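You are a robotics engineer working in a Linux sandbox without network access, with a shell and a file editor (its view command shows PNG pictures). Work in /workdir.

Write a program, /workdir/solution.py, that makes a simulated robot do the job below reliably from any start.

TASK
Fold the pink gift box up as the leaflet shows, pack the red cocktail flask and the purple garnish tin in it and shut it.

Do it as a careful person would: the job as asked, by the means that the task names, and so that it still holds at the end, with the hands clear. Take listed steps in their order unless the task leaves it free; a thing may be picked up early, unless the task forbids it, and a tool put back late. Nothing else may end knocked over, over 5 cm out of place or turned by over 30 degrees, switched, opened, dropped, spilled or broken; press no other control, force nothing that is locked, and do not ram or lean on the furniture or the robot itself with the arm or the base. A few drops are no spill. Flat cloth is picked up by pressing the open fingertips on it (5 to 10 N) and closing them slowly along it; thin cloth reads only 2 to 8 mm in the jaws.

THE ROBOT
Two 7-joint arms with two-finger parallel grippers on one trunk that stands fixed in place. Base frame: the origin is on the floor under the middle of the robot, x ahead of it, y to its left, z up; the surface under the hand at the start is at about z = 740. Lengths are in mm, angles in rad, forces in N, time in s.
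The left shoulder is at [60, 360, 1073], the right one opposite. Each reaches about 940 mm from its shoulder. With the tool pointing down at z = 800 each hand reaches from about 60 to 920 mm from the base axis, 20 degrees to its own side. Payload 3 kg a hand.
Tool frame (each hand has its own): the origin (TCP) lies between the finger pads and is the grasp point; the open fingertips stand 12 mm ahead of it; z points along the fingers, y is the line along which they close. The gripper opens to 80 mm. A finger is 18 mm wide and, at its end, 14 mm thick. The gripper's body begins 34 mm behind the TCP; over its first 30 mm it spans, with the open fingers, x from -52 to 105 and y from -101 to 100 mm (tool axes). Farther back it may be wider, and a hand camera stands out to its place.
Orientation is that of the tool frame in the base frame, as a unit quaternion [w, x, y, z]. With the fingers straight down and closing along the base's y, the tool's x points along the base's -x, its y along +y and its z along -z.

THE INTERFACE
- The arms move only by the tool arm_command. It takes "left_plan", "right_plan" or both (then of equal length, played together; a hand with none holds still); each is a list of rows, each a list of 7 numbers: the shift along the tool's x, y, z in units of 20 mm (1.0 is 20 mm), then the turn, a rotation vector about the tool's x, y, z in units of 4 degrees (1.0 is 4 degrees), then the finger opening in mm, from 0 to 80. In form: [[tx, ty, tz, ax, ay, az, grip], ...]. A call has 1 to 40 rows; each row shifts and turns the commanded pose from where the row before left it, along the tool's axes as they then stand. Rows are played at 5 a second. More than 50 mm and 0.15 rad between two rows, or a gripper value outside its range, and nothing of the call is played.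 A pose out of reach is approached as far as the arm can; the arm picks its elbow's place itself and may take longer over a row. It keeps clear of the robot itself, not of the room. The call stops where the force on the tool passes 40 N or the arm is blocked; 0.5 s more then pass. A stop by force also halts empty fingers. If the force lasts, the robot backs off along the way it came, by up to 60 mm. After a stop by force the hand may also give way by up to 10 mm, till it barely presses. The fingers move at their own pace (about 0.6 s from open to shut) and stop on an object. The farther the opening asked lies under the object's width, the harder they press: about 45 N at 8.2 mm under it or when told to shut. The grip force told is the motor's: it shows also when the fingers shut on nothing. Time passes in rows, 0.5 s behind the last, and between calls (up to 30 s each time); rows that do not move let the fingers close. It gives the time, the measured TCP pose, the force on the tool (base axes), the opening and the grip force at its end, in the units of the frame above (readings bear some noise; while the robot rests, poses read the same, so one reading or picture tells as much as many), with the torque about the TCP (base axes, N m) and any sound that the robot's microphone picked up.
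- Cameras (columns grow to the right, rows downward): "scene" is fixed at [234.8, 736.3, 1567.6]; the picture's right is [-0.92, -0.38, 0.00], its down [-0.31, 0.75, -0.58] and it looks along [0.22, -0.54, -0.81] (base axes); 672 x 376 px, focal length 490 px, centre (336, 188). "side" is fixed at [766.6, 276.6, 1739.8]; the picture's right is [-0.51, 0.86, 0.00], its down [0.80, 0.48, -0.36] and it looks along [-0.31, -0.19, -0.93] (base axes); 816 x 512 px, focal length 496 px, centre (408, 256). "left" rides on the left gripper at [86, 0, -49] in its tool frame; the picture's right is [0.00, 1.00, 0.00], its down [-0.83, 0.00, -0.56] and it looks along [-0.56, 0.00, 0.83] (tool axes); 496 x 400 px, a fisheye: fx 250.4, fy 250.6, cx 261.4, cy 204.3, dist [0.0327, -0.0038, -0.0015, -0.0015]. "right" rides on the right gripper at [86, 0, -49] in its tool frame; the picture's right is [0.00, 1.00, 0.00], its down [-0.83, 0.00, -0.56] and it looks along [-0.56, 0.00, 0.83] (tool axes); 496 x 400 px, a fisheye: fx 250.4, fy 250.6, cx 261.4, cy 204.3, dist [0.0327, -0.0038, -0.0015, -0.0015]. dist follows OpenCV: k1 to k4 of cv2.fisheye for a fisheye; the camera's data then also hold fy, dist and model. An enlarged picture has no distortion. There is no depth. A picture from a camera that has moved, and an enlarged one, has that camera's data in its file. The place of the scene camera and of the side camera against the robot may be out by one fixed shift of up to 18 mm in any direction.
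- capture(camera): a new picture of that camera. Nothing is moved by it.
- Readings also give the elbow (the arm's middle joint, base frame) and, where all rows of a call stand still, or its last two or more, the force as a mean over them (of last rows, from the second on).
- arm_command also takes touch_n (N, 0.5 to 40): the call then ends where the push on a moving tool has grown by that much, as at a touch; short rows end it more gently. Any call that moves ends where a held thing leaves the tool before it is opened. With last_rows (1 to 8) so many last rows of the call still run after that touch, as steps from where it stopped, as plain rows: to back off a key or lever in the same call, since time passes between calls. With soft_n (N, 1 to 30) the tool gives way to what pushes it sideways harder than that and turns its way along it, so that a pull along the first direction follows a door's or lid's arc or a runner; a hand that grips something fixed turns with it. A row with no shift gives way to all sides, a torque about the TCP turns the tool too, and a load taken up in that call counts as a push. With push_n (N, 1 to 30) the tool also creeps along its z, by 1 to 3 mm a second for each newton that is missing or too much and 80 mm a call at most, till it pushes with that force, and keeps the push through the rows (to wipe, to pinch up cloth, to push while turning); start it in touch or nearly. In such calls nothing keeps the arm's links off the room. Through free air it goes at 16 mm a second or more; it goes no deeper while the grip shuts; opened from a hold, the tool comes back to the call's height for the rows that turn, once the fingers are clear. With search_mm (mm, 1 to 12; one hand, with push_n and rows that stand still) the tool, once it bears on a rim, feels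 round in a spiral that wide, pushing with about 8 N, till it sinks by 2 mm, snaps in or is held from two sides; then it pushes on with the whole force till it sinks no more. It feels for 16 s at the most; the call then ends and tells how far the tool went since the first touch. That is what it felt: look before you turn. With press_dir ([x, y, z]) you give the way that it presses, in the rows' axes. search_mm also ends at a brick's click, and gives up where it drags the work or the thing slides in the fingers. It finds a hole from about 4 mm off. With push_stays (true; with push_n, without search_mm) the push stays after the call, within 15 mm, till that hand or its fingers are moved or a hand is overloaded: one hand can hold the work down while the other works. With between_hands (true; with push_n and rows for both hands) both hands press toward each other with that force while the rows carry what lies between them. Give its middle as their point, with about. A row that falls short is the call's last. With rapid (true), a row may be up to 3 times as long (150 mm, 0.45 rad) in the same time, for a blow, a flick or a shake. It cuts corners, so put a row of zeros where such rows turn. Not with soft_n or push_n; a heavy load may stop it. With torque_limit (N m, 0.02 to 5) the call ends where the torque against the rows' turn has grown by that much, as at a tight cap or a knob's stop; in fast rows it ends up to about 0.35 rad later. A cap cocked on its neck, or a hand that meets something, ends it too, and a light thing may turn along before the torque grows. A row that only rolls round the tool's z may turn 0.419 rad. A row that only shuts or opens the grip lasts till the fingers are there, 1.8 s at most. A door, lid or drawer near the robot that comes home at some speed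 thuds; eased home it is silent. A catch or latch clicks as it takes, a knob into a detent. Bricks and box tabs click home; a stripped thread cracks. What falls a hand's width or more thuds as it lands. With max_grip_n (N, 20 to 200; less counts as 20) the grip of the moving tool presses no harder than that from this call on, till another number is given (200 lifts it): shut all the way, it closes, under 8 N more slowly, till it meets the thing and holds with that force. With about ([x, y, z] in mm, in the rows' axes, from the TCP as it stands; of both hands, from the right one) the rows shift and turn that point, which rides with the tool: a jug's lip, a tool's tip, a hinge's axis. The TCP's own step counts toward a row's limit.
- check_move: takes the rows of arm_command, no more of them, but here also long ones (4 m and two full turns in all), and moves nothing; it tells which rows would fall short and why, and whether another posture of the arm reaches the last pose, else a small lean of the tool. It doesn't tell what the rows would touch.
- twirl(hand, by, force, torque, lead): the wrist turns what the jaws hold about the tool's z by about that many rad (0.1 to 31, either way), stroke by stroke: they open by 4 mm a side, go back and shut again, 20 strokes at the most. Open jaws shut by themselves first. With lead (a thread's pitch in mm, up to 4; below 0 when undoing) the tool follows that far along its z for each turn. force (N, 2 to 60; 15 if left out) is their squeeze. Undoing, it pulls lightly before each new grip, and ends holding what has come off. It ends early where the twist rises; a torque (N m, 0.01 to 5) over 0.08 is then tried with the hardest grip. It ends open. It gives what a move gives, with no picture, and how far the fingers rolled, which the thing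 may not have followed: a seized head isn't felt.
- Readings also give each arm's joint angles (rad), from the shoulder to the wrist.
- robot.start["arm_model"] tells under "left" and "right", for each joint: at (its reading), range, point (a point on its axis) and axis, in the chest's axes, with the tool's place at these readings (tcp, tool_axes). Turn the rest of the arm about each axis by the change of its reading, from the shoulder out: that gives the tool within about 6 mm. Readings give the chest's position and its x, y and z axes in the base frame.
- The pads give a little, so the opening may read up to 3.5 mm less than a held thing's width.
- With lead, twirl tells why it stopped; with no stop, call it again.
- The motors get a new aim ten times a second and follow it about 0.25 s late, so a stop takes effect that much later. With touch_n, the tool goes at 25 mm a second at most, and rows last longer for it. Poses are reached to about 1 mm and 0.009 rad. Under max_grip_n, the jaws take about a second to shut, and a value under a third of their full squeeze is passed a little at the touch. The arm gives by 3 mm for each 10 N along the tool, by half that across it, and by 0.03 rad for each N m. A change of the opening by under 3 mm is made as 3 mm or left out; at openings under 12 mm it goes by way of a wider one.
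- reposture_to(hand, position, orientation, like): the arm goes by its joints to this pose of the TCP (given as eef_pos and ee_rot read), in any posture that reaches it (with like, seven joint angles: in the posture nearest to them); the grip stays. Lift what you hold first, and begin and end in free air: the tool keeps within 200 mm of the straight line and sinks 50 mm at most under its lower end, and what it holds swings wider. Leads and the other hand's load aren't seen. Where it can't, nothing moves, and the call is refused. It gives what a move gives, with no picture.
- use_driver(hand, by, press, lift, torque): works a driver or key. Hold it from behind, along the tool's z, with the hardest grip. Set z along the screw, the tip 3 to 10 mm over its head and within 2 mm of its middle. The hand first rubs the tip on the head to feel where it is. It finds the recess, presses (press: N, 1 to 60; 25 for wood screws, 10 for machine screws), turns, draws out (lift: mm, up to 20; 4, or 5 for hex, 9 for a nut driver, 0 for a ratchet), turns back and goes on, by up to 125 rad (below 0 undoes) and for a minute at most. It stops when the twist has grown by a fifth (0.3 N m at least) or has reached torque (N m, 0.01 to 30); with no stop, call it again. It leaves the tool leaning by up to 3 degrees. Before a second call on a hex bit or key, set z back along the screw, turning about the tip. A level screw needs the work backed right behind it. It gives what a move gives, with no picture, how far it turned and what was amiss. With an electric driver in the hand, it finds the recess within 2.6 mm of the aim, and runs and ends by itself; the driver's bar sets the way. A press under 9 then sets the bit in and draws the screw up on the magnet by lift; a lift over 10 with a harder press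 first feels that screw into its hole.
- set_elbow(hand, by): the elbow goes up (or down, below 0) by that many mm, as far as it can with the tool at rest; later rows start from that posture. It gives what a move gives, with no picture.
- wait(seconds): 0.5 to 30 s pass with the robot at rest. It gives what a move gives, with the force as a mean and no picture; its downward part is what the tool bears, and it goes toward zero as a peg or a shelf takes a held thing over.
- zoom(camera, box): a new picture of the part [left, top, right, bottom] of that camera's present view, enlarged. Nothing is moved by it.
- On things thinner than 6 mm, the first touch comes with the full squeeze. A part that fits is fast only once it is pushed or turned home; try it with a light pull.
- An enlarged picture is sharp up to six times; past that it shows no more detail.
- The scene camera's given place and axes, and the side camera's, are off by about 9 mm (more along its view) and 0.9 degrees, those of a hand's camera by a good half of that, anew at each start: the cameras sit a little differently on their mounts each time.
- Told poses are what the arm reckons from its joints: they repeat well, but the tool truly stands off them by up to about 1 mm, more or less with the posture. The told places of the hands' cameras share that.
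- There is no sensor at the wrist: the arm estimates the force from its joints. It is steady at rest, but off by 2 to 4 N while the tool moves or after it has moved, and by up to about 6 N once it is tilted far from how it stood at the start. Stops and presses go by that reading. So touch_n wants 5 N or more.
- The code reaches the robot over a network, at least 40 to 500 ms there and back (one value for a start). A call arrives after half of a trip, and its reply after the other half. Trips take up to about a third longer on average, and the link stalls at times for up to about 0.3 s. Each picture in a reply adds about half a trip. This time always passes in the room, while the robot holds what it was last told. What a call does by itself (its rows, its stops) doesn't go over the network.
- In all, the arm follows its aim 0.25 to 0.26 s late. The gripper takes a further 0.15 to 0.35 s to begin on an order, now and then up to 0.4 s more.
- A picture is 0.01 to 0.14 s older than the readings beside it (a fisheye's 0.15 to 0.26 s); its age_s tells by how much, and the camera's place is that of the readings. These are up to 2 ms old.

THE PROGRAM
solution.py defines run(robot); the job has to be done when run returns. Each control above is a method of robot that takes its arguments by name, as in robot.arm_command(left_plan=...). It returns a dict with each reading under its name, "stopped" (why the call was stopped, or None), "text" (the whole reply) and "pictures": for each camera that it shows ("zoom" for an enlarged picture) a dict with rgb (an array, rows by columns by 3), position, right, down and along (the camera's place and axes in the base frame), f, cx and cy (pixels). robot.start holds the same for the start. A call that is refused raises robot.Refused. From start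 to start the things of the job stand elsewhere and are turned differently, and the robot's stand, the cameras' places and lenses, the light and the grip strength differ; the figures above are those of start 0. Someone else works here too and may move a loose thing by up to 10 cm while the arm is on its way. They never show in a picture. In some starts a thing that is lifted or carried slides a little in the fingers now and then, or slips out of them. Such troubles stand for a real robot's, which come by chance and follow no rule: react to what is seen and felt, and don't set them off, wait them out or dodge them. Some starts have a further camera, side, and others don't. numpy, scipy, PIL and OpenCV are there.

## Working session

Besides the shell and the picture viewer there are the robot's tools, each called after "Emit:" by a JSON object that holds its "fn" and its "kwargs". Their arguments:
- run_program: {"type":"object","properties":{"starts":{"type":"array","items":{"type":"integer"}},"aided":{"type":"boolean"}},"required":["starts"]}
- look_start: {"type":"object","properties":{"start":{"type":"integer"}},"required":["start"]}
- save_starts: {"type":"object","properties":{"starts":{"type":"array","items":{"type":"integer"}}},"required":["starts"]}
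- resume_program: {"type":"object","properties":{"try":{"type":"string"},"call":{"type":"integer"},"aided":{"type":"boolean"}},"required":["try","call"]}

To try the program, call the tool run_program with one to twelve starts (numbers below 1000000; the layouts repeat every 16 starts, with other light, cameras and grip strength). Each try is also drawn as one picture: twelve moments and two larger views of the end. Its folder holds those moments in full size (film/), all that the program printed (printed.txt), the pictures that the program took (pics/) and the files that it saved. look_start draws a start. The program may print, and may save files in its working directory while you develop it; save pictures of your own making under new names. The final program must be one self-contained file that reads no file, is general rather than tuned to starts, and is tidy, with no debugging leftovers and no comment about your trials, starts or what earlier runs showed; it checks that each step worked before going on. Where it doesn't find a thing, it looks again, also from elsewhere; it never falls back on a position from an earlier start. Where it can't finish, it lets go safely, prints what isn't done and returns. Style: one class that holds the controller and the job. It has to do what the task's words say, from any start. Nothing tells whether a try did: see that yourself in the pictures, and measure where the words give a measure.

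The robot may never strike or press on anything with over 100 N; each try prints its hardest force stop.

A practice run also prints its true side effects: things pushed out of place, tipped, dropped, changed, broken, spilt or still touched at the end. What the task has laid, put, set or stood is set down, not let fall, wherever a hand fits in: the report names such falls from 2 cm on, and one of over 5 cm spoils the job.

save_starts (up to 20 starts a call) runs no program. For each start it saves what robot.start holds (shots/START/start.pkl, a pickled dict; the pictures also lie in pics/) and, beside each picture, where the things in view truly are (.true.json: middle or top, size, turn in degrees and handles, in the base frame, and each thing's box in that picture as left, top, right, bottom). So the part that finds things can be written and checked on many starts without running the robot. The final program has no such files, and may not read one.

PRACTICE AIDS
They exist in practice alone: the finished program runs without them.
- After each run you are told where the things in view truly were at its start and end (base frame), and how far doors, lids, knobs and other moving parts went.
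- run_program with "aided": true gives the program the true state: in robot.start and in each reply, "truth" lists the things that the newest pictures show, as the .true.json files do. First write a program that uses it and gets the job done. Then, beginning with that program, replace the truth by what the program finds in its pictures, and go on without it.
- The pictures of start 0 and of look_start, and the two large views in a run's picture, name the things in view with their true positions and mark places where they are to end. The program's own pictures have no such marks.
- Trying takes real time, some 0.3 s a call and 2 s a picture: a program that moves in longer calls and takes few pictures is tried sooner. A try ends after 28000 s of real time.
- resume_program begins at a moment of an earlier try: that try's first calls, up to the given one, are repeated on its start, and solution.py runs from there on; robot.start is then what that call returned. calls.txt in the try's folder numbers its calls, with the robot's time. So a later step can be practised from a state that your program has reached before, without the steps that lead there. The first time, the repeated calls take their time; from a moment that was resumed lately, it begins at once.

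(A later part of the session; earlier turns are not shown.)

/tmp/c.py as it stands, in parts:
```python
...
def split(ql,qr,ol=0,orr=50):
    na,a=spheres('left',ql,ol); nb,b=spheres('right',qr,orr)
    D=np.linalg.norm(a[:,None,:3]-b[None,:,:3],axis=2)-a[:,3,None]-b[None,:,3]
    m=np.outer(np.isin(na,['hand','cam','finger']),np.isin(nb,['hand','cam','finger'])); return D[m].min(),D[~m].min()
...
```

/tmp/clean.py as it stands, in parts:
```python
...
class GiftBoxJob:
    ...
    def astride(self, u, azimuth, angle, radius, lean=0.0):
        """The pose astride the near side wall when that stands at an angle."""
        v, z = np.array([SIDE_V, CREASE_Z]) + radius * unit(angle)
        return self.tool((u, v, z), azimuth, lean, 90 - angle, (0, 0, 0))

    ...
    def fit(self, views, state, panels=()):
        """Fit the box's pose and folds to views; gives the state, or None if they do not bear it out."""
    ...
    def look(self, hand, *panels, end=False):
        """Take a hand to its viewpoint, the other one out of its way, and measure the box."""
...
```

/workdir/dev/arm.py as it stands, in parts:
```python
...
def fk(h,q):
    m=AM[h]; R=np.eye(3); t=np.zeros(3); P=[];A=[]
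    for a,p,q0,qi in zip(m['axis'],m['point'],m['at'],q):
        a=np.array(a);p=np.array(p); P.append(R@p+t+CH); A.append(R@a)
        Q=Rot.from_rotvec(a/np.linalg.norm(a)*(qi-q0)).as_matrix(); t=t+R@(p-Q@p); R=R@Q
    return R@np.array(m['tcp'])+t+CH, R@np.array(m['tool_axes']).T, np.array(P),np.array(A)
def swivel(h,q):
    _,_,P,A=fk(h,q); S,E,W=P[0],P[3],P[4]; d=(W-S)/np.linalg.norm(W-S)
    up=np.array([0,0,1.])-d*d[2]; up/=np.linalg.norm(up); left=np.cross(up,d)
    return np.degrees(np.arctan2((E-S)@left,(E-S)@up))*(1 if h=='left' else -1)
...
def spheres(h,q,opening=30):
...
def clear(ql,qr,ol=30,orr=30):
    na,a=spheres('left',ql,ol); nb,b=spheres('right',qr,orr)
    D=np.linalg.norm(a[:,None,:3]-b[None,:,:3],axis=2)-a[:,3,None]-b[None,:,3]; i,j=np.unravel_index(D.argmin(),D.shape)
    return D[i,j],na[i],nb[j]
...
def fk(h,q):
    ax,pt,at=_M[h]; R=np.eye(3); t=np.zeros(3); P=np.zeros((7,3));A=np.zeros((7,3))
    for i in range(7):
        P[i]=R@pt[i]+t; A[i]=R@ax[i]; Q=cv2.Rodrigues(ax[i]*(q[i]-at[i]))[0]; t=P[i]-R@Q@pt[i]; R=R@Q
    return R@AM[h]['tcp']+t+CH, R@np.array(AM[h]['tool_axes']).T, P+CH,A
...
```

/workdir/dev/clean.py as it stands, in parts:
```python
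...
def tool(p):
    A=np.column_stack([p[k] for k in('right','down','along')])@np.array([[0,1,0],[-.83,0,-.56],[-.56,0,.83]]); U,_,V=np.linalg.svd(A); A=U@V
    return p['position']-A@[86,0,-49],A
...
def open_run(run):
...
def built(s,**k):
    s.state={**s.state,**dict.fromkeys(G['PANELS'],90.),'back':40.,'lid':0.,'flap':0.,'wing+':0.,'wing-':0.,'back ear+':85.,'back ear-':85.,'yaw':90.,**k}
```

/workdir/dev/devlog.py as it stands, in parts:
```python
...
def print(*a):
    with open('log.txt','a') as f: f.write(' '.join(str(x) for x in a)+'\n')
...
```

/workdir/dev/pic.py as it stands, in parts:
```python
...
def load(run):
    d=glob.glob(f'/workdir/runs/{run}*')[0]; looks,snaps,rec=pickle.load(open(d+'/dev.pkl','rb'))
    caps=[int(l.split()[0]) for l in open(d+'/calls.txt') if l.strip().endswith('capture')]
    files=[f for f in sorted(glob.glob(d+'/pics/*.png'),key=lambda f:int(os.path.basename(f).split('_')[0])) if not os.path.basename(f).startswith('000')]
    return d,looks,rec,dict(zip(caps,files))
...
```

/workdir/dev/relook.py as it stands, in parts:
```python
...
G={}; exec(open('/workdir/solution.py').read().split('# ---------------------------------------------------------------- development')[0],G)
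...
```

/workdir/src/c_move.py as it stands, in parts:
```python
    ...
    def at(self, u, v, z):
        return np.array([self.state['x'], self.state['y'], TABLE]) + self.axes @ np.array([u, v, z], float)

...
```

```bash
cd /workdir && grep "^\[" runs/070_start91/log.txt | sed -n '/#33[0-9]/,/#42[0-9]/p' | cut -c1-200 | head -30; python3 dev/relook.py 070_start91 368 385 402; sed -n '270,330p' runs/069_start92/calls.txt | awk '{printf "%s:%s:%s ", $1,$2,substr($4,1,5)} END {print ""}'
```

```text
[579] #336 raise_back r n194 0.97 (505,163,90) e[ 1.7 -1.2 -0.4] ri90/82 in90/97 ba43/40 be+79/87
[591] #346 rock r n193 0.96 (505,162,90) e[ 1.6 -2.  -0.3] ri90/82 in90/97 ba44
[591] #347 clamp r n188 0.96 (505,161,90) e[ 1.7 -2.7 -0.3] ri90/82 in90/97 s+91/91
[595] #350 pinch_side l n103 0.92 (505,165,90) e[ 0.8  0.7 -0.1] ri90/82 in90/97 be+79/87
[600] #355 clamp r n169 0.96 (505,162,89) e[ 1.5 -2.  -0.2] ri90/82 in90/97 be+80/87
[610] #361 rock r n193 0.98 (506,159,89) e[ 2.2 16.6  0.3] ri90/82 in90/97 ba38/38 be+80/87
[615] #365 hold_lid r n124 0.93 (504,162,90) e[ 0.5 20.1  0.5] ri90/82 in90/97 be+80/87
[622] #368 press l n37 0.58 FAILED T(504,146,89) ri82 in97 ba38 s+90 be+87 s-89 fe-90 be-85
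[635] #378 find_box l n263 0.99 (506,159,89) e[ 4.  24.2  3.6] ri90/82 in90/97 ba37 s+91/90 w+-0/0
[635] #378 find_box l n87 0.29 FAILED T(502,135,86) fr90 ri82 in97 s+90 fe+90 be+87 fe-90
[635] #378 find_box l n61 0.25 FAILED T(502,135,86) fr90 ri82 in97 s+90 fe+90 be+87 fe-90
[643] #381 hold_lid r n124 0.93 (504,162,90) e[ 0.4 19.9  0.6] ri90/82 in90/97
[649] #385 press l n30 0.51 FAILED T(504,146,89) ri82 in97 ba38 s+90 be+87 s-89 fe-90 be-85
[663] #396 find_box l n286 0.98 (506,159,89) e[ 3.7 24.7  3.7] ri90/82 in90/97 ba38 s+91/90 w+0/0
[663] #396 find_box l n84 0.29 FAILED T(502,135,86) fr90 ri82 in97 s+90 fe+90 be+87 fe-90
[663] #396 find_box l n71 0.26 FAILED T(502,135,86) fr90 ri82 in97 s+90 fe+90 be+87 fe-90
[671] #399 hold_lid r n120 0.92 (505,162,89) e[ 1.4 19.9  0.4] ri90/82 in90/97
[677] #403 press l n68 0.76 (506,159,90) e[ 2.  12.5  0.5] ri90/82 in90/97
[684] #408 hold_lid r n116 1.00 (504,158,90) e[-0.1 12.   0.4] ri90/82 in90/97
[727] #422 crease_wing r n147 0.99 (504,159,91) e[ 0.1 12.4  0.4] ri90/82 in90/97 w+93/92 w-1/0
[(368, 'left')] press 414_left.png prior x=504.3 y=162.1 yaw=89.7 | was None | now None | true x=503.8 y=146.4 yaw=89.3
[(385, 'left')] press 432_left.png prior x=504.4 y=161.9 yaw=89.7 | was None | now None | true x=503.8 y=146.4 yaw=89.3
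270:488.4:repos 271:489.9:repos 272:490.2:check 273:492.4:arm_c 274:494.4:arm_c 275:497.3:arm_c 276:499.1:arm_c 277:500.7:arm_c 278:502.3:arm_c 279:505.1:arm_c 280:507.6:arm_c 281:508.8:arm_c 282:511.6:arm_c 283:513.2:arm_c 284:515.0:repos 285:516.6:repos 286:516.9:check 287:520.9:arm_c 288:521.1:captu 289:522.8:repos 290:523.1:check 291:527.1:arm_c 292:528.3:repos 293:528.6:check 294:532.6:arm_c 295:532.9:captu 296:533.4:captu 297:533.9:check 298:537.8:arm_c 299:538.1:captu 300:538.7:check 301:542.7:arm_c 302:543.0:captu 303:544.6:arm_c 304:546.2:arm_c 305:547.4:arm_c 306:548.6:arm_c 307:548.9:captu 308:549.4:check 309:552.0:arm_c 310:554.2:arm_c 311:558.8:arm_c 312:563.7:arm_c 313:564.7:arm_c 314:566.3:arm_c 315:568.6:arm_c 316:570.0:repos 317:571.8:repos 318:573.4:repos 319:574.8:repos 320:576.0:repos 321:577.0:repos 322:578.0:repos 323:578.3:check 324:582.5:arm_c 325:582.8:check 326:587.4:arm_c 327:589.2:arm_c 328:589.5:captu 329:589.9:captu 330:594.2:check 
```

View /tmp/look.png

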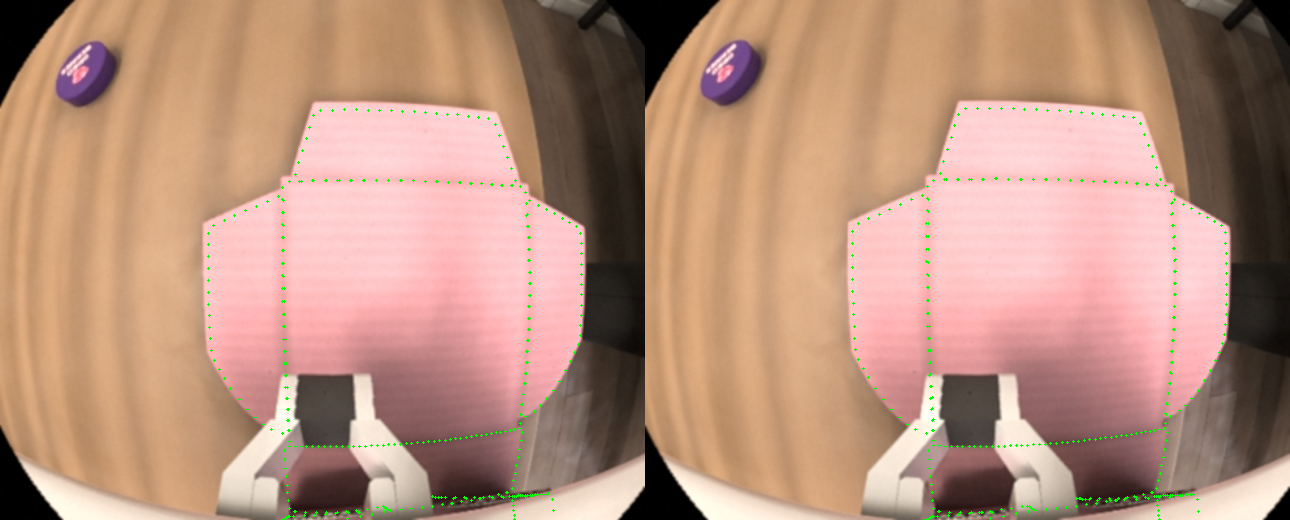

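```bash
cd /workdir && cat dev/arm.py | head -120; cat dev/scan.py | head -60; cat dev/armclear.py
```

```text
# offline arm model (capsules)
import numpy as np, pickle
from scipy.spatial.transform import Rotation as Rot
from scipy.optimize import least_squares
AM=pickle.load(open('/workdir/shots/0/start.pkl','rb'))['arm_model']
CH=np.array([0,0,1073.])
def fk(h,q):
    m=AM[h]; R=np.eye(3); t=np.zeros(3); P=[];A=[]
    for a,p,q0,qi in zip(m['axis'],m['point'],m['at'],q):
        a=np.array(a);p=np.array(p); P.append(R@p+t+CH); A.append(R@a)
        Q=Rot.from_rotvec(a/np.linalg.norm(a)*(qi-q0)).as_matrix(); t=t+R@(p-Q@p); R=R@Q
    return R@np.array(m['tcp'])+t+CH, R@np.array(m['tool_axes']).T, np.array(P),np.array(A)
def swivel(h,q):
    _,_,P,A=fk(h,q); S,E,W=P[0],P[3],P[4]; d=(W-S)/np.linalg.norm(W-S)
    up=np.array([0,0,1.])-d*d[2]; up/=np.linalg.norm(up); left=np.cross(up,d)
    return np.degrees(np.arctan2((E-S)@left,(E-S)@up))*(1 if h=='left' else -1)
def ik(h,pose,sw,q0=None):
    p,R=pose; rg=np.array(AM[h]['range'])
    def f(q):
        x,M,_,_=fk(h,q); return np.r_[(x-p)/100,Rot.from_matrix(M@R.T).as_rotvec(),np.radians(swivel(h,q)-sw)*.3]
    best=None
    for q in ([q0] if q0 is not None else [])+[np.array([0,.5,0,1.8,0,.8,j]) for j in (-.8,-2.6,1)]:
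        r=least_squares(f,np.clip(q,rg[:,0]+1e-3,rg[:,1]-1e-3),bounds=rg.T,xtol=1e-5,ftol=1e-6,max_nfev=60)
        if best is None or r.cost<best.cost: best=r
        if best.cost<1e-6: break
    return best.x,np.linalg.norm(best.fun[:6])*100
def spheres(h,q,opening=30):
    x,M,P,A=fk(h,q); W=P[4]; z5=(W-P[3]); z5=A[4]*np.sign(A[4]@z5); y5=A[5]*(-1 if h=="left" else 1); tz=M[:,2]; T=x-tz*207
    S=[]
    def cap(n,a,b,r):
        for s in np.linspace(0,1,int(np.linalg.norm(b-a)/10)+2): S.append((n,*(a+(b-a)*s),r))
    cap('upper',P[1]-A[1]*50,P[1]+A[1]*50,70); cap('upper',P[1],P[1]+A[2]*np.sign(A[2]@(P[3]-P[1]))*230,62); cap('base',P[1],P[1]-np.array([0,0,330.]),72)
    cap('elbow',P[3]-A[3]*50,P[3]+A[3]*50,62); cap('fore',W-z5*380,W-z5*215,57)
    cap('strap',W-z5*215+y5*25,W-z5*130+y5*78,38); cap('strap',W-z5*130+y5*78,W+y5*85,38); cap('motor',W+y5*40,W+y5*82,48)
    cap('l6',W,T,50); cap('l6',T,T-tz*38,46); cap('l7',T,T+tz*75,45)
    cap('l7b',T+tz*82,T+tz*82+(M[:,0]-M[:,1])*0,30)
    for zz,r in ((-78,28),(-56,22)): cap('hand',x+tz*zz-M[:,1]*(101-r),x+tz*zz+M[:,1]*(101-r),r+3)
    cap('cam',x-tz*70+M[:,0]*30,x-tz*55+M[:,0]*88,19)
    for s in (1,-1): cap('finger',x+M[:,1]*s*(opening/2+7)+tz*3,x+M[:,1]*s*(opening/2+13)-tz*30,10)
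    return [s[0] for s in S],np.array([s[1:] for s in S])
def clear(ql,qr,ol=30,orr=30):
    na,a=spheres('left',ql,ol); nb,b=spheres('right',qr,orr)
    D=np.linalg.norm(a[:,None,:3]-b[None,:,:3],axis=2)-a[:,3,None]-b[None,:,3]; i,j=np.unravel_index(D.argmin(),D.shape)
    return D[i,j],na[i],nb[j]
import cv2
_M={h:(np.array(AM[h]['axis'])/np.linalg.norm(AM[h]['axis'],axis=1,keepdims=True),np.array(AM[h]['point']),np.array(AM[h]['at'])) for h in AM}
def fk(h,q):
    ax,pt,at=_M[h]; R=np.eye(3); t=np.zeros(3); P=np.zeros((7,3));A=np.zeros((7,3))
    for i in range(7):
        P[i]=R@pt[i]+t; A[i]=R@ax[i]; Q=cv2.Rodrigues(ax[i]*(q[i]-at[i]))[0]; t=P[i]-R@Q@pt[i]; R=R@Q
    return R@AM[h]['tcp']+t+CH, R@np.array(AM[h]['tool_axes']).T, P+CH,A
RG=np.array(AM['left']['range'])
def track(h,q,p,R,W=np.ones(7),it=12):
    q=np.array(q,float)
    for _ in range(it):
        x,M,P,A=fk(h,q); e=np.r_[(p-x)/1000,cv2.Rodrigues(R@M.T)[0][:,0]*.3]
        if np.linalg.norm(e)<2e-4: break
        J=np.vstack([np.cross(A,x-P).T/1000,A.T*.3])*W
        for k in range(3):
            dq=W*(J.T@np.linalg.solve(J@J.T+1e-4*np.eye(6),e)); bad=((q+dq>RG[:,1])&(q>=RG[:,1]-1e-6))|((q+dq<RG[:,0])&(q<=RG[:,0]+1e-6))
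            if not (bad&(np.abs(J).sum(0)>0)).any(): break
            J[:,bad]=0
        q=np.clip(q+dq*min(1,.15/(np.abs(dq).max()+1e-9)),RG[:,0],RG[:,1])
    return q,np.linalg.norm(e)*1000
import sys,os,io,contextlib; el,er=map(float,sys.argv[1:3]); lays=sys.argv[3:]; sys.argv=['x']; sys.path.insert(0,'/workdir/dev')
exec(open('/workdir/dev/mock3.py').read().split("if __name__")[0])
G['ELBOW_OUT'].update(left=el,right=er)
import arm
def clear(ql,qr,ol=30,orr=30):
    na,a=spheres('left',ql,ol); nb,b=spheres('right',qr,orr)
    D=np.linalg.norm(a[:,None,:3]-b[None,:,:3],axis=2)-a[:,3,None]-b[None,:,3]
    D[np.outer(np.isin(na,['hand','cam','finger']),np.isin(nb,['hand','cam','finger']))]+=20
    i,j=np.unravel_index(D.argmin(),D.shape); return D[i,j],na[i],nb[j]
for n in lays:
    r=R(n); j=J(r); j.no=int(n)
    with contextlib.redirect_stdout(io.StringIO()) as o: j.run()
    w={}; lim={}
    for name,c,short,l,sw in r.log:
        top=name.split('/')[0]
        if c[0]<25 and c[0]<w.get(top,(99,))[0]: w[top]=(round(c[0]),c[1][:3]+'-'+c[2][:3],sw)
        if l[0]<.06 and l[1][1]!='7' or short>2: lim[top]=(float(l[0]),l[1],round(short))
    print(el,er,'L',n,[l for l in o.getvalue().split('\n') if l and l[0]!=' ' and 'is folded' not in l],'dev',max(r.dev),' '.join(f'{k}:{v[0]} {v[1]} {v[2]}' for k,v in w.items()),lim or ''); R.dev=[]
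import sys,pickle,glob,numpy as np
sys.path.insert(0,'/workdir/dev')
from arm import *
np.set_printoptions(precision=2,suppress=True,linewidth=220)
lim=float(sys.argv[2]) if len(sys.argv)>2 else 20
for d in sorted(glob.glob(f'/workdir/runs/{sys.argv[1]}*')):
    rec=pickle.load(open(d+'/dev.pkl','rb'))[2]; print(d[-11:]); grp={}
    for x in rec:
        r=x['r']; ql,qr=r['left_joint angles'],r['right_joint angles']
        if np.linalg.norm(np.array(r['left_eef_pos'])-r['right_eef_pos'])>450: continue
        k=clear(ql,qr,r['left_gripper_width'],r['right_gripper_width'])
        if k[0]<lim:
            g=(x['n']//12,k[1],k[2])
            if g not in grp or k[0]<grp[g][0]: grp[g]=(k[0],f"  #{x['n']} {'/'.join(x['who'].split('/')[-3:]):38} c{k[0]:.0f} {k[1]}-{k[2]} sw{swivel('left',ql):.0f},{swivel('right',qr):.0f} q3 {ql[2]:.2f},{qr[2]:.2f} {'STOP' if r['stopped'] else ''}")
    for g in grp.values(): print(g[1])
```

```bash
cd /workdir && cat > /tmp/b.py <<'E'
import pickle,glob,numpy as np,sys
np.set_printoptions(precision=2,suppress=True,linewidth=200)
for d in sorted(glob.glob('/workdir/runs/06[78]_*')+glob.glob('/workdir/runs/070_*')):
    looks,snaps,rec=pickle.load(open(d+'/dev.pkl','rb'))
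    R=[r for r in rec if r['who'].endswith('raise_back') and 'right' in r['hands']]
    for r in R[1:2]:
        print(d[-11:],r['n'],np.round([r['state']['x'],r['state']['y']]),np.array(r['r']['right_joint angles']),np.array(r['r']['right_elbow']).round(),np.array(r['r']['right_ft_force']))
st=pickle.load(open('/workdir/shots/0/start.pkl','rb'))
print([j['range'] for j in st['arm_model']['right']['joints']] if 'joints' in st['arm_model']['right'] else st['arm_model']['right'])
E
python3 /tmp/b.py; python3 - <<'E'
import json,glob
for s in (0,12,13,4,8):
    for f in glob.glob(f'/workdir/shots/{s}/**/*scene*.true.json',recursive=True)[:1]:
        t=json.load(open(f)); t=t['things'] if isinstance(t,dict) else t
        print(s,[{k:v for k,v in x.items() if k in('centre','size','yaw')} for x in t if 'leaflet' in x['name']])
E
```

```text
067_start32 325 [449. 149.] [ 0.36  0.56  0.16  2.24  2.    1.29 -2.87] [ 278. -263. 1296.] [ 1.7 -1.7  2.2]
067_start33 324 [501. 166.] [ 0.14  0.7   0.38  2.04  1.85  1.15 -2.8 ] [ 315. -292. 1265.] [0.9 0.9 0.9]
067_start35 409 [554. 182.] [ 0.09  0.8   0.45  1.88  1.82  1.06 -2.75] [ 334. -299. 1240.] [-3.4  4.3 -5. ]
067_start36 272 [602. 161.] [-0.21  1.05  0.78  1.7   1.37  0.87 -2.59] [ 369. -365. 1178.] [-1.3 -0.9  2. ]
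067_start37 267 [550. 176.] [ 0.07  0.8   0.47  1.89  1.78  1.06 -2.75] [ 335. -304. 1240.] [1.7 2.1 1.3]
067_start39 330 [602. 162.] [-0.11  0.96  0.65  1.72  1.53  0.94 -2.64] [ 361. -343. 1199.] [-2.5 -1.9 -2.1]
067_start44 293 [451. 147.] [ 0.33  0.57  0.18  2.24  2.    1.29 -2.87] [ 280. -269. 1296.] [ 0.3 -2.1 -2.1]
067_start47 321 [595. 164.] [-0.04  0.89  0.56  1.78  1.67  0.99 -2.69] [ 351. -326. 1217.] [-2.5 -1.8 -0.4]
068_start32 330 [445. 150.] [ 0.45  0.56  0.07  2.24  2.01  1.35 -2.85] [ 272. -251. 1296.] [ 2.7 -1.1  1.5]
068_start34 371 [506. 167.] [ 0.18  0.69  0.34  2.04  1.9   1.17 -2.81] [ 312. -286. 1268.] [1.  2.9 4.4]
068_start38 365 [496. 166.] [ 0.31  0.64  0.21  2.1   1.99  1.23 -2.81] [ 296. -266. 1278.] [-0.9 -2.  -2.9]
068_start39 341 [596. 164.] [-0.11  0.97  0.65  1.72  1.51  0.95 -2.63] [ 362. -343. 1197.] [-2.6 -1.5 -1.7]
068_start40 370 [493. 167.] [ 0.27  0.66  0.25  2.08  1.94  1.22 -2.81] [ 302. -271. 1274.] [-2.7 -0.1  1.7]
068_start44 304 [441. 147.] [ 0.62  0.55 -0.1   2.28  2.08  1.41 -2.83] [ 255. -229. 1300.] [ 0.6 -2.8  0.3]
068_start45 327 [449. 149.] [ 0.54  0.55 -0.01  2.27  2.1   1.36 -2.85] [ 261. -240. 1301.] [-1.7 -2.5  0.3]
068_start46 277 [555. 181.] [ 0.11  0.81  0.43  1.85  1.78  1.08 -2.72] [ 335. -295. 1236.] [ 0.  -2.2  3.2]
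070_start87 342 [602. 162.] [-0.1   0.96  0.64  1.72  1.53  0.95 -2.63] [ 360. -341. 1200.] [ 3.2 -3.3 -1.5]
070_start91 327 [505. 164.] [ 0.26  0.67  0.26  2.05  1.92  1.21 -2.79] [ 305. -274. 1271.] [-5.   2.5 -0.8]
070_start92 300 [444. 154.] [ 0.43  0.57  0.09  2.22  2.    1.32 -2.84] [ 274. -252. 1295.] [-0.8 -2.1 -0.8]
070_start95 336 [601. 156.] [-0.09  0.93  0.6   1.75  1.59  0.98 -2.66] [ 356. -339. 1209.] [-0.2 -3.7 -2.9]
{'at': [0.47037, 0.02601, 0.0747, 2.26491, -0.00297, 0.8505, 0.54838], 'range': [[-2.86234, 2.86234], [-1.72788, 1.72788], [-2.86234, 2.86234], [0.10472, 3.03687], [-2.86234, 2.86234], [-0.57596, 3.12414], [-3.64774, 2.07694]], 'point': [[60.0, -360.0, 0.0], [60.0, -360.0, 0.0], [67.3, -356.3, 315.9], [137.8, -313.5, 313.8], [431.0, -135.3, 122.6], [431.0, -135.3, 122.6], [506.2, -89.5, 15.6]], 'axis': [[0.0, 0.0, 1.0], [-0.4533, 0.8914, 0.0], [0.0232, 0.0118, 0.9997], [-0.5186, 0.855, 0.0019], [0.6421, 0.391, -0.6594], [-0.5203, 0.854, -0.0003], [0.0003, -0.0001, -1.0]], 'slides': [False, False, False, False, False, False, False], 'tcp': [506.2, -89.5, -84.4], 'tool_axes': [[-1.0, 0.0013, -0.0003], [0.0013, 1.0, -0.0001], [0.0003, -0.0001, -1.0]]}
0 []
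12 [{'centre': [781.0, 319.0, 873.0], 'size': [420.0, 193.0, 265.0], 'yaw': -86.0}]
13 []
4 []
8 [{'centre': [824.0, 422.0, 873.0], 'size': [420.0, 193.0, 265.0], 'yaw': -82.0}]
```

```bash
cd /workdir && cat > /tmp/a.py <<'E'
import sys; sys.path.insert(0,'/workdir/dev')
from clean import *
s,F,view=open_run('069_start92')
print([(k,v[-13:]) for k,v in F.items() if 285<k<380])
ims=[cv2.imread(F[n]) for n in (296,299,302,307,328,329)]
cv2.imwrite('/tmp/look.png',np.vstack([np.hstack(ims[:3]),np.hstack(ims[3:6])]))
built(s,x=451.,y=150.,back=0.)
f=lambda r:r and [round(float(r[k]),1) for k in('x','y','yaw','back','lid','flap','side+','side-','tipped')]
for n in (296,299,302,307):
    v=view(F[n],s.astride(0,0,90,38,5) if n==307 else (np.array([450,500,1040.]),G['DOWN']) if 'right' in F[n] else s.tool((-200,20,140),180)); r=s.fit([v],s.state); print(n,s.q,f(r)); s.state=r or s.state
E
python3 /tmp/a.py; ls runs/069_start92/film; grep -v "^[0-9]* [0-9.]* s [a-z_]*$" runs/069_start92/calls.txt | head
```

```text
[(288, '/330_left.png'), (295, '338_right.png'), (296, '339_right.png'), (299, '342_right.png'), (302, '/345_left.png'), (307, '350_right.png'), (328, '/373_left.png'), (329, '374_right.png'), (344, '/389_left.png'), (354, '/400_left.png'), (358, '404_right.png'), (362, '/408_left.png'), (367, '413_right.png')]
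296 (162, 0.9473684210526315) [451.2, 150.3, 90.6, 0.0, 0.0, 0.0, 89.9, 89.4, 0.0]
299 (156, 1.0) [451.7, 150.3, 90.6, 0.0, 0.0, 0.0, 90.2, 90.3, 0.0]
302 (115, 0.9745762711864406) [453.2, 152.7, 90.0, 0.0, 0.0, 0.0, 88.9, 90.8, 0.0]
307 (152, 1.0) [454.2, 149.7, 90.1, 0.0, 0.0, 0.0, 90.0, 90.5, 0.0]
00_0s.png
01_41s.png
02_64s.png
03_108s.png
04_141s.png
05_203s.png
06_254s.png
07_360s.png
08_449s.png
09_623s.png
10_737s.png
11_821s.png
```

View /tmp/look.png

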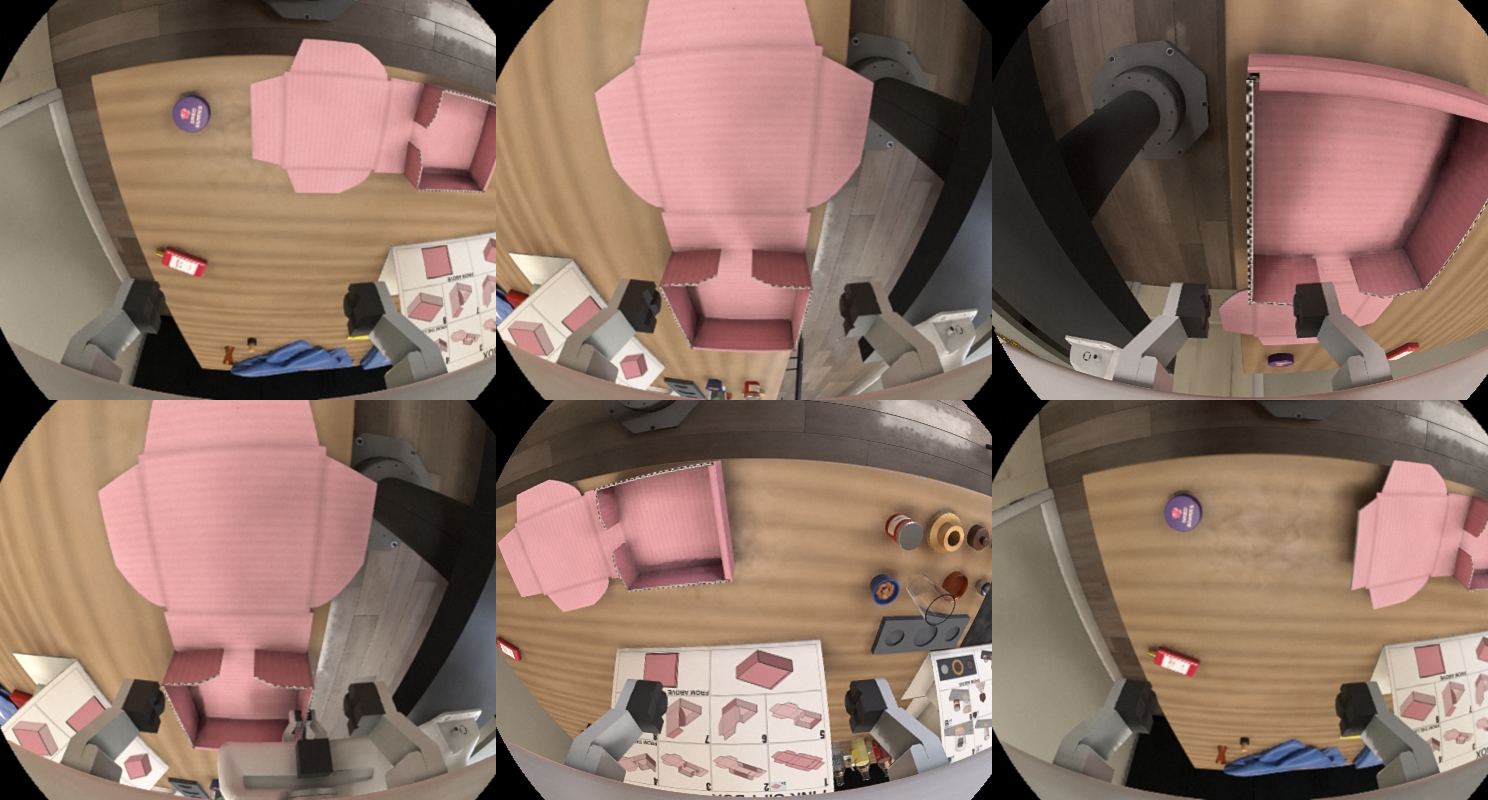

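```bash
cd /workdir; cat > dev/wingclear.py <<'E'
import sys,pickle,glob,numpy as np
sys.path.insert(0,'/workdir/dev')
from arm import *
def clear2(ql,qr,ol,orr):
    na,a=spheres('left',ql,ol); nb,b=spheres('right',qr,orr)
    D=np.linalg.norm(a[:,None,:3]-b[None,:,:3],axis=2)-a[:,3,None]-b[None,:,3]
    D[np.outer(np.isin(na,['hand','cam','finger']),np.isin(nb,['hand','cam','finger']))]+=200
    i,j=np.unravel_index(D.argmin(),D.shape); return D[i,j],na[i],nb[j]
for run in sys.argv[1:]:
  for d in sorted(glob.glob(f'/workdir/runs/{run}*')):
    rec=pickle.load(open(d+'/dev.pkl','rb'))[2]; w={}
    for x in rec:
        r=x['r']; ql,qr=r['left_joint angles'],r['right_joint angles']
        if not x['state']['tipped']: continue
        k=clear2(ql,qr,r['left_gripper_width'],r['right_gripper_width'])
        key='far' if r['right_eef_pos'][0]>x['state']['x']+60 and x['state']['wing+']>60 else 'other'
        if k[0]<w.get(key,(999,))[0]: w[key]=(k[0],f"{key} #{x['n']} {x['who'].split('/')[-1]} ({x['state']['x']:.0f},{x['state']['y']:.0f}) c{k[0]:.0f} {k[1]}-{k[2]} q3 {ql[2]:.2f},{qr[2]:.2f}")
    print(d[-11:],' | '.join(w[k][1] for k in sorted(w)))
E
python3 dev/wingclear.py 068 070; sed -n 1,200p dev/mock3.py
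```

```text
068_start32 far #413 travel (441,146) c16 motor-motor q3 0.37,0.83 | other #444 dwell (443,145) c28 cam-l7 q3 0.34,0.16
068_start34 far #453 prise (505,163) c13 motor-motor q3 0.53,0.94 | other #488 fold (508,162) c28 cam-l7 q3 0.36,0.22
068_start38 far #448 prise (492,163) c17 motor-motor q3 0.52,0.87 | other #476 fold (493,162) c28 cam-l7 q3 0.36,0.12
068_start39 far #417 prise (594,162) c18 motor-motor q3 0.38,1.14 | other #387 prise (594,161) c24 motor-l6 q3 0.26,0.17
068_start40 far #451 travel (489,163) c13 motor-motor q3 0.52,0.88 | other #488 fold (490,162) c29 cam-l7 q3 0.36,0.23
068_start44 far #383 prise (437,141) c15 motor-motor q3 0.35,0.78 | other #410 fold (436,141) c28 cam-l7 q3 0.32,0.09
068_start45 far #404 travel (453,145) c15 motor-motor q3 0.49,0.72 | other #434 fold (454,144) c29 cam-l7 q3 0.36,0.13
068_start46 far #368 prise (555,176) c18 motor-motor q3 0.33,1.15 | other #398 dwell (558,175) c30 cam-l7 q3 0.29,0.15
070_start87 far #419 prise (605,159) c21 motor-motor q3 0.38,1.13 | other #389 prise (606,159) c24 motor-l6 q3 0.27,0.16
070_start91 far #446 prise (505,159) c14 motor-motor q3 0.50,0.90 | other #414 prise (504,158) c24 motor-l6 q3 0.63,0.25
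070_start92 far #385 grip (441,148) c6 motor-motor q3 0.36,0.85 | other #389 travel (441,148) c16 motor-hand q3 0.45,2.13
070_start95 other #362 let_go (601,150) c70 l7-hand q3 -0.18,0.26
# kinematic stand-in with joints and arm-arm clearance:  mock3.py [-v] starts...
import sys,pickle,json,traceback,numpy as np
sys.path.insert(0,'/workdir/dev')
from arm import *
G={}; exec(open('/workdir/solution.py').read(),G); G['print']=print
V='-v' in sys.argv
np.set_printoptions(precision=2,suppress=True,linewidth=200)
H=('left','right')
EDGE={0:(360,-280),1:(410,-280),2:(410,-325),3:(460,-225),4:(510,-425),5:(460,-430),6:(410,-280),7:(510,-230),8:(410,-280),9:(460,-370),10:(460,-330),11:(410,-425),12:(360,-425),13:(360,-330),14:(460,-425),15:(510,-430)}
def truth(s):
    import glob; T={}
    for f in glob.glob(f'/workdir/shots/{s}/pics/*.true.json'):
        t=json.load(open(f)); T.update({x['name']:x for x in (t['things'] if isinstance(t,dict) else t)})
    return T
class R:
    class Refused(Exception): pass
    def __init__(m,s):
        m.start=pickle.load(open(f'/workdir/shots/{s}/start.pkl','rb')); m.s=dict(m.start); m.s['text']=''; m.s['stopped']=None; m.n=0
        m.q={h:track(h,m.s[h+'_joint angles'],*m.pose(h))[0] for h in H}; m.log=[]; m.sync()
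    def pose(m,h):
        q=m.s[h+'_ee_rot']; return np.array(m.s[h+'_eef_pos']),Rot.from_quat([*q[1:],q[0]]).as_matrix()
    def sync(m):
        for h in H: m.s[h+'_joint angles']=list(m.q[h]); m.s[h+'_elbow']=list(fk(h,m.q[h])[2][3])
    def follow(m,plans):
        q=dict(m.q); X={h:m.pose(h) for h in H}; worst=(999,'',''); short=0; lim=(9,'')
        for i in range(max(len(p) for p in plans.values())):
            for h,p in plans.items():
                r=p[i]
                if not any(r[:6]): continue
                x,M=X[h]; n=int(max(np.linalg.norm(r[:3])*20/30,np.linalg.norm(r[3:6])*4/6))+1; d=M@np.array(r[:3])*20/n; Q=Rot.from_rotvec(np.radians(np.array(r[3:6])*4)/n).as_matrix()
                for _ in range(n): x=x+d; M=M@Q; q[h],e=track(h,q[h],x,M)
                X[h]=x,M; short=max(short,e); g=np.minimum(q[h]-RG[:,0],RG[:,1]-q[h]); lim=min(lim,(round(g.min(),2),f'{h[0]}{g.argmin()+1}'))
            if np.linalg.norm(X['left'][0]-X['right'][0])<420 and any(any(p[i][:6]) for p in plans.values()): worst=min(worst,clear(q['left'],q['right'],*[m.s[h+'_gripper_width'] for h in H]))
        return q,X,worst,short,lim
    def note(m,worst,short,lim):
        st=[f.name for f in traceback.extract_stack() if f.filename=='<string>']; k=max([i for i,n in enumerate(st) if n=='step'] or [0])
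        m.log.append(('/'.join(n for n in st[k+1:] if n not in('<lambda>','play','call','move')),worst,short,lim,[round(swivel(h,m.q[h])) for h in H]))
    def arm_command(m,left_plan=None,right_plan=None,**k):
        m.s=dict(m.s); m.n+=1; plans={h:p for h,p in zip(H,(left_plan,right_plan)) if p}
        for p in plans.values():
            assert 1<=len(p)<=40,len(p); json.dumps(p)
            for r in p: assert np.linalg.norm(r[:3])*20<=50 and np.radians(np.linalg.norm(r[3:6])*4)<=.15 and 0<=r[6]<=80,r
        m.q,X,*res=m.follow(plans); m.note(*res)
        for h,p in plans.items():
            r=p[-1]; q=Rot.from_matrix(X[h][1]).as_quat(); m.s[h+'_eef_pos']=list(X[h][0]); m.s[h+'_ee_rot']=[q[3],*q[:3]]; m.s[h+'_gripper_width']={0:2.6,40:51}.get(r[6],r[6])
            m.s[h+'_ft_force']=[0,0,25*(abs(np.linalg.norm(p[0][:3])*20-1.1)<.12)]
        m.s['clock']+=len(left_plan or right_plan)*.2+.8; m.s['text']='heard: click'; m.sync()
        return m.s
    def reposture_to(m,hand,position,orientation,like):
        json.dumps([position,orientation,like]); m.s=dict(m.s); m.s[hand+'_eef_pos']=position; m.s[hand+'_ee_rot']=orientation; m.n+=1
        q,e=track(hand,like,*m.pose(hand)); assert e<3,e; q0=m.q[hand]; worst=(999,'',''); dev=0
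        for t in np.linspace(0,1,6):
            m.q={**m.q,hand:q0+(q-q0)*t}; worst=min(worst,clear(m.q['left'],m.q['right'])); dev=max(dev,np.linalg.norm(fk(hand,m.q[hand])[0]-position))
        m.note(worst,0,(9,'')); m.dev.append(round(dev)); m.sync(); m.s['clock']+=1.5; return m.s
    dev=[]
    def check_move(m,**k):
        assert all(1<=len(p)<=40 for p in k.values()) and len({len(p) for p in k.values()})==1; json.dumps(k); m.n+=1
        _,_,worst,short,lim=m.follow({h[:-5]:p for h,p in k.items()})
        if short>3 or worst[0]<-8:
            if V: print('   check',traceback.extract_stack()[-5].name,worst,round(short),lim)
            return {'short':1,'text':''}
        return {'text':''}
    def wait(m,seconds): m.s['clock']+=seconds; return m.s
    def capture(m,camera): m.n+=1; return {**m.s,'pictures':m.start['pictures']}
class J(G['GiftBoxJob']):
    def survey(s):
        T=truth(s.no); b=T['pink gift box']; s.state.update(x=b['centre'][0],y=b['centre'][1],yaw=(b['yaw']-90)%360); s.edge,s.table_end=EDGE[s.no%16]
        f=T['red cocktail flask']; t=T.get('purple garnish tin',{'centre':[865,46]})
        s.things={'flask':(np.array(f['centre'][:2])-9.5*G['unit'](f['yaw']+90),f['yaw']+90),'tin':(np.array(t['centre'][:2],float),0)}
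        next(s.overviews()); list(s.calibration_views())
    def choose_station(s):
        super().choose_station(); s.lee={n:s.leeway(n,*s.things[n]) for n in s.things}
    def make_view(s,h,p): return None
    def plan_view(s,*a): return np.ones((180,310))
    def observe(s,h,*p):
        s.robot.n+=1
        for n in p:
            if 'wing' in n and s.state[n]>0: s.state[n]=92
            if n=='back' and s.state['flap']>0 and s.state[n]==44 and not s.state['tipped'] and not hasattr(s,'sag'): s.state[n]=s.sag=26
        return 0
    def find(s,n,h=0): return 0
    def find_box(s,*p): s.park()
    def put(s,h,pose,o):
        super().put(h,pose,o); n=s.cur; s.things[n]=(pose[0][:2],np.degrees(np.arctan2(pose[1][1,0],pose[1][0,0]))+s.rel if o>70 else 0)
        if o>70: print("   put",h,n,pose[0].round(),round(s.things[n][1]),s.state["front"]>0,s.state["back"]>0)
    def haul(s,h,n,g,c=()):
        mv=s.move; p0=s.aim[h][0]
        def move(hand,way,**k): print('   haul',n,h,'z',round(max(w[0][2] for w in way)-752),'n',len(way),'from',((p0-s.at(0,0,0))@s.axes).round()[:2],'turn',round(s.heading(h,g[1])-s.heading(h,s.aim[h][1]))); mv(hand,way,**k)
        s.move=move; super().haul(h,n,g,c); del s.move
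    def pick(s,h,n,*a): s.cur=n; p=super().pick(h,n,*a); s.rel=s.things[n][1]-np.degrees(np.arctan2(p[1][1,0],p[1][0,0])); return p
if __name__=='__main__':
  for st in [a for a in sys.argv[1:] if a!='-v']:
    r=R(st); j=J(r); j.no=int(st); j.run(); print("START",st,{n:round(j.lee[n]) for n in j.lee},'calls',r.n,'time',round(r.s['clock']),j.station,'reposture',r.dev if V else (len(r.dev),max(r.dev or [0]))); R.dev=[]
    last=None; out=[]
    for name,w,short,lim,sw in r.log:
        top=name.split('/')[0]
        if not out or out[-1][0]!=top: out.append([top,(999,),0,(9,''),None,''])
        o=out[-1]
        if w<o[1]: o[1]=w; o[4]=sw; o[5]=name[len(top):]
        o[2]=max(o[2],short); o[3]=min(o[3],lim)
    for top,w,short,lim,sw,sub in out:
        if V or w[0]<18 or short>2 or lim[0]<.03: print(f'  {top+sub:44} {w[0]:4.0f} {"-".join(w[1:]):14} sw{sw} short {short:.0f} lim {lim[0]} {lim[1]}')
```

```bash
cd /workdir && cat > /tmp/c.py <<'E'
import sys,pickle,glob,numpy as np
sys.path.insert(0,'/workdir/dev')
from arm import *
from relook import G,R
np.set_printoptions(precision=2,suppress=True,linewidth=220)
rec={x['n']:x for x in pickle.load(open('/workdir/runs/070_start92/dev.pkl','rb'))[2]}
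for n in sorted(rec):
    if 373<n<387 or 408<n<426:
        r=rec[n]['r']; ql,qr=r['left_joint angles'],r['right_joint angles']
        na,a=spheres('left',ql); nb,b=spheres('right',qr)
        s=G['GiftBoxJob'](R); s.state=rec[n]['state']; B=lambda p:((p-s.at(0,0,0))@s.axes).round()
        ma=a[[i for i,k in enumerate(na) if k=='motor'][-1],:3]; mb=b[[i for i,k in enumerate(nb) if k=='motor'][-1],:3]
        print(n,rec[n]['who'].split('/')[-1],np.array(qr),round(swivel('right',qr)),round(swivel('left',ql)),'Lw',B(fk('left',ql)[2][4]),'Lm',B(ma),'Rw',B(fk('right',qr)[2][4]),'Rm',B(mb),round(clear(ql,qr)[0]))
print(np.array(ql))
E
python3 /tmp/c.py
```

```text
374 crease_wing [-0.12  0.25  0.39  2.28 -0.16  0.64  0.36] 5 12 Lw [-137.   85.  232.] Lm [-167.   12.  254.] Rw [-400.  -40.  360.] Rm [-323.  -12.  359.] 94
375 straighten [-0.46  0.32  0.72  2.27 -0.34  0.68  0.48] 12 12 Lw [-137.   85.  232.] Lm [-167.   12.  254.] Rw [-410.  -45.  360.] Rm [-337.   -7.  360.] 105
376 straighten [-0.68  0.41  0.95  2.25 -0.52  0.73  0.6 ] 19 12 Lw [-137.   85.  232.] Lm [-167.   12.  254.] Rw [-418.  -51.  360.] Rm [-351.   -5.  360.] 109
377 straighten [-0.74  0.45  1.01  2.24 -0.58  0.75  0.64] 22 12 Lw [-137.   85.  232.] Lm [-167.   12.  254.] Rw [-422.  -53.  360.] Rm [-356.   -4.  360.] 109
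378 straighten [-0.77  0.46  1.03  2.24 -0.6   0.76  0.66] 23 12 Lw [-137.   85.  232.] Lm [-167.   12.  254.] Rw [-422.  -54.  360.] Rm [-357.   -4.  360.] 109
379 straighten [-0.78  0.48  1.05  2.24 -0.62  0.77  0.67] 23 12 Lw [-137.   85.  232.] Lm [-167.   12.  254.] Rw [-423.  -54.  361.] Rm [-359.   -3.  361.] 109
380 straighten [-0.8   0.49  1.07  2.24 -0.64  0.78  0.68] 24 12 Lw [-137.   85.  232.] Lm [-167.   12.  254.] Rw [-424.  -55.  360.] Rm [-361.   -3.  361.] 108
381 straighten [-0.81  0.5   1.08  2.24 -0.65  0.78  0.69] 25 12 Lw [-137.   85.  232.] Lm [-167.   12.  254.] Rw [-425.  -55.  361.] Rm [-362.   -2.  361.] 108
383 travel [-0.33  0.79  0.85  1.99 -0.87  0.8   0.97] 32 12 Lw [-137.   85.  232.] Lm [-167.   13.  255.] Rw [-305.  -87.  282.] Rm [-262.  -17.  281.] 6
384 let_go [-0.33  0.79  0.85  1.99 -0.87  0.79  0.97] 32 12 Lw [-137.   85.  232.] Lm [-167.   12.  255.] Rw [-305.  -87.  281.] Rm [-262.  -17.  280.] 7
385 grip [-0.33  0.79  0.85  1.99 -0.87  0.79  0.97] 32 12 Lw [-137.   85.  232.] Lm [-167.   12.  255.] Rw [-305.  -87.  281.] Rm [-262.  -17.  281.] 6
386 let_go [-0.43  0.65  1.    2.01 -0.73  0.9   0.9 ] 31 12 Lw [-137.   85.  232.] Lm [-167.   12.  255.] Rw [-298.  -81.  361.] Rm [-250.  -14.  360.] 32
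409 crease_wing [ 0.35  0.23 -0.07  2.28  0.03  0.63  0.23] -1 22 Lw [-141.   73.  235.] Lm [-161.   -5.  249.] Rw [-389.  -36.  359.] Rm [-309.  -18.  359.] 89
410 straighten [-0.06  0.24  0.33  2.28 -0.13  0.63  0.33] 4 22 Lw [-141.   72.  235.] Lm [-161.   -6.  249.] Rw [-399.  -39.  359.] Rm [-321.  -12.  359.] 99
411 straighten [-0.38  0.29  0.65  2.28 -0.29  0.65  0.45] 10 22 Lw [-141.   72.  235.] Lm [-161.   -6.  249.] Rw [-407.  -42.  359.] Rm [-333.   -6.  359.] 99
412 straighten [-0.68  0.4   0.95  2.26 -0.51  0.71  0.6 ] 18 22 Lw [-141.   73.  235.] Lm [-161.   -5.  250.] Rw [-418.  -48.  359.] Rm [-350.   -1.  359.] 99
413 straighten [-0.73  0.43  1.    2.26 -0.56  0.72  0.64] 21 22 Lw [-141.   73.  235.] Lm [-161.   -5.  250.] Rw [-420.  -50.  359.] Rm [-354.   -1.  359.] 99
414 straighten [-0.77  0.46  1.04  2.25 -0.6   0.74  0.67] 22 22 Lw [-141.   72.  235.] Lm [-161.   -6.  249.] Rw [-423.  -51.  359.] Rm [-358.   -1.  359.] 100
415 straighten [-0.79  0.47  1.06  2.25 -0.63  0.75  0.68] 23 22 Lw [-141.   73.  235.] Lm [-161.   -5.  250.] Rw [-423.  -52.  359.] Rm [-359.   -0.  359.] 98
416 straighten [-0.8   0.48  1.07  2.25 -0.65  0.76  0.69] 24 22 Lw [-141.   72.  235.] Lm [-161.   -6.  249.] Rw [-424.  -53.  360.] Rm [-361.   -0.  359.] 99
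418 travel [-0.27  0.89  0.77  1.96 -0.98  0.73  1.03] 33 22 Lw [-141.   72.  235.] Lm [-161.   -6.  249.] Rw [-307.  -89.  226.] Rm [-269.  -16.  225.] 16
419 prise [-0.27  0.9   0.76  1.95 -0.99  0.72  1.03] 33 22 Lw [-141.   72.  235.] Lm [-161.   -6.  249.] Rw [-310.  -90.  220.] Rm [-271.  -17.  220.] 19
420 prise [-0.27  0.88  0.75  1.98 -0.99  0.7   1.06] 33 22 Lw [-141.   74.  235.] Lm [-161.   -4.  249.] Rw [-310.  -83.  222.] Rm [-273.  -10.  220.] 20
421 prise [-0.31  0.8   0.79  2.06 -0.93  0.69  1.09] 31 22 Lw [-141.   75.  234.] Lm [-161.   -3.  249.] Rw [-314.  -68.  248.] Rm [-275.    5.  248.] 18
422 fold [-0.46  0.69  0.79  2.31 -1.02  0.55  1.13] 27 22 Lw [-141.   75.  235.] Lm [-162.   -3.  249.] Rw [-376.  -13.  235.] Rm [-341.   61.  236.] 13
423 dwell [-0.46  0.69  0.79  2.31 -1.02  0.55  1.13] 27 22 Lw [-141.   74.  235.] Lm [-162.   -4.  250.] Rw [-376.  -13.  235.] Rm [-341.   61.  236.] 13
424 fold [-0.56  0.61  0.97  2.22 -0.8   0.72  0.95] 28 22 Lw [-141.   74.  235.] Lm [-162.   -4.  250.] Rw [-360.  -45.  314.] Rm [-311.   21.  314.] 46
425 crease_wing [-0.84  0.52  1.11  2.24 -0.69  0.78  0.72] 26 22 Lw [-141.   74.  235.] Lm [-162.   -4.  250.] Rw [-428.  -55.  359.] Rm [-366.   -1.  359.] 102
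[0.26 0.69 0.62 2.15 1.99 0.08 0.31]
```

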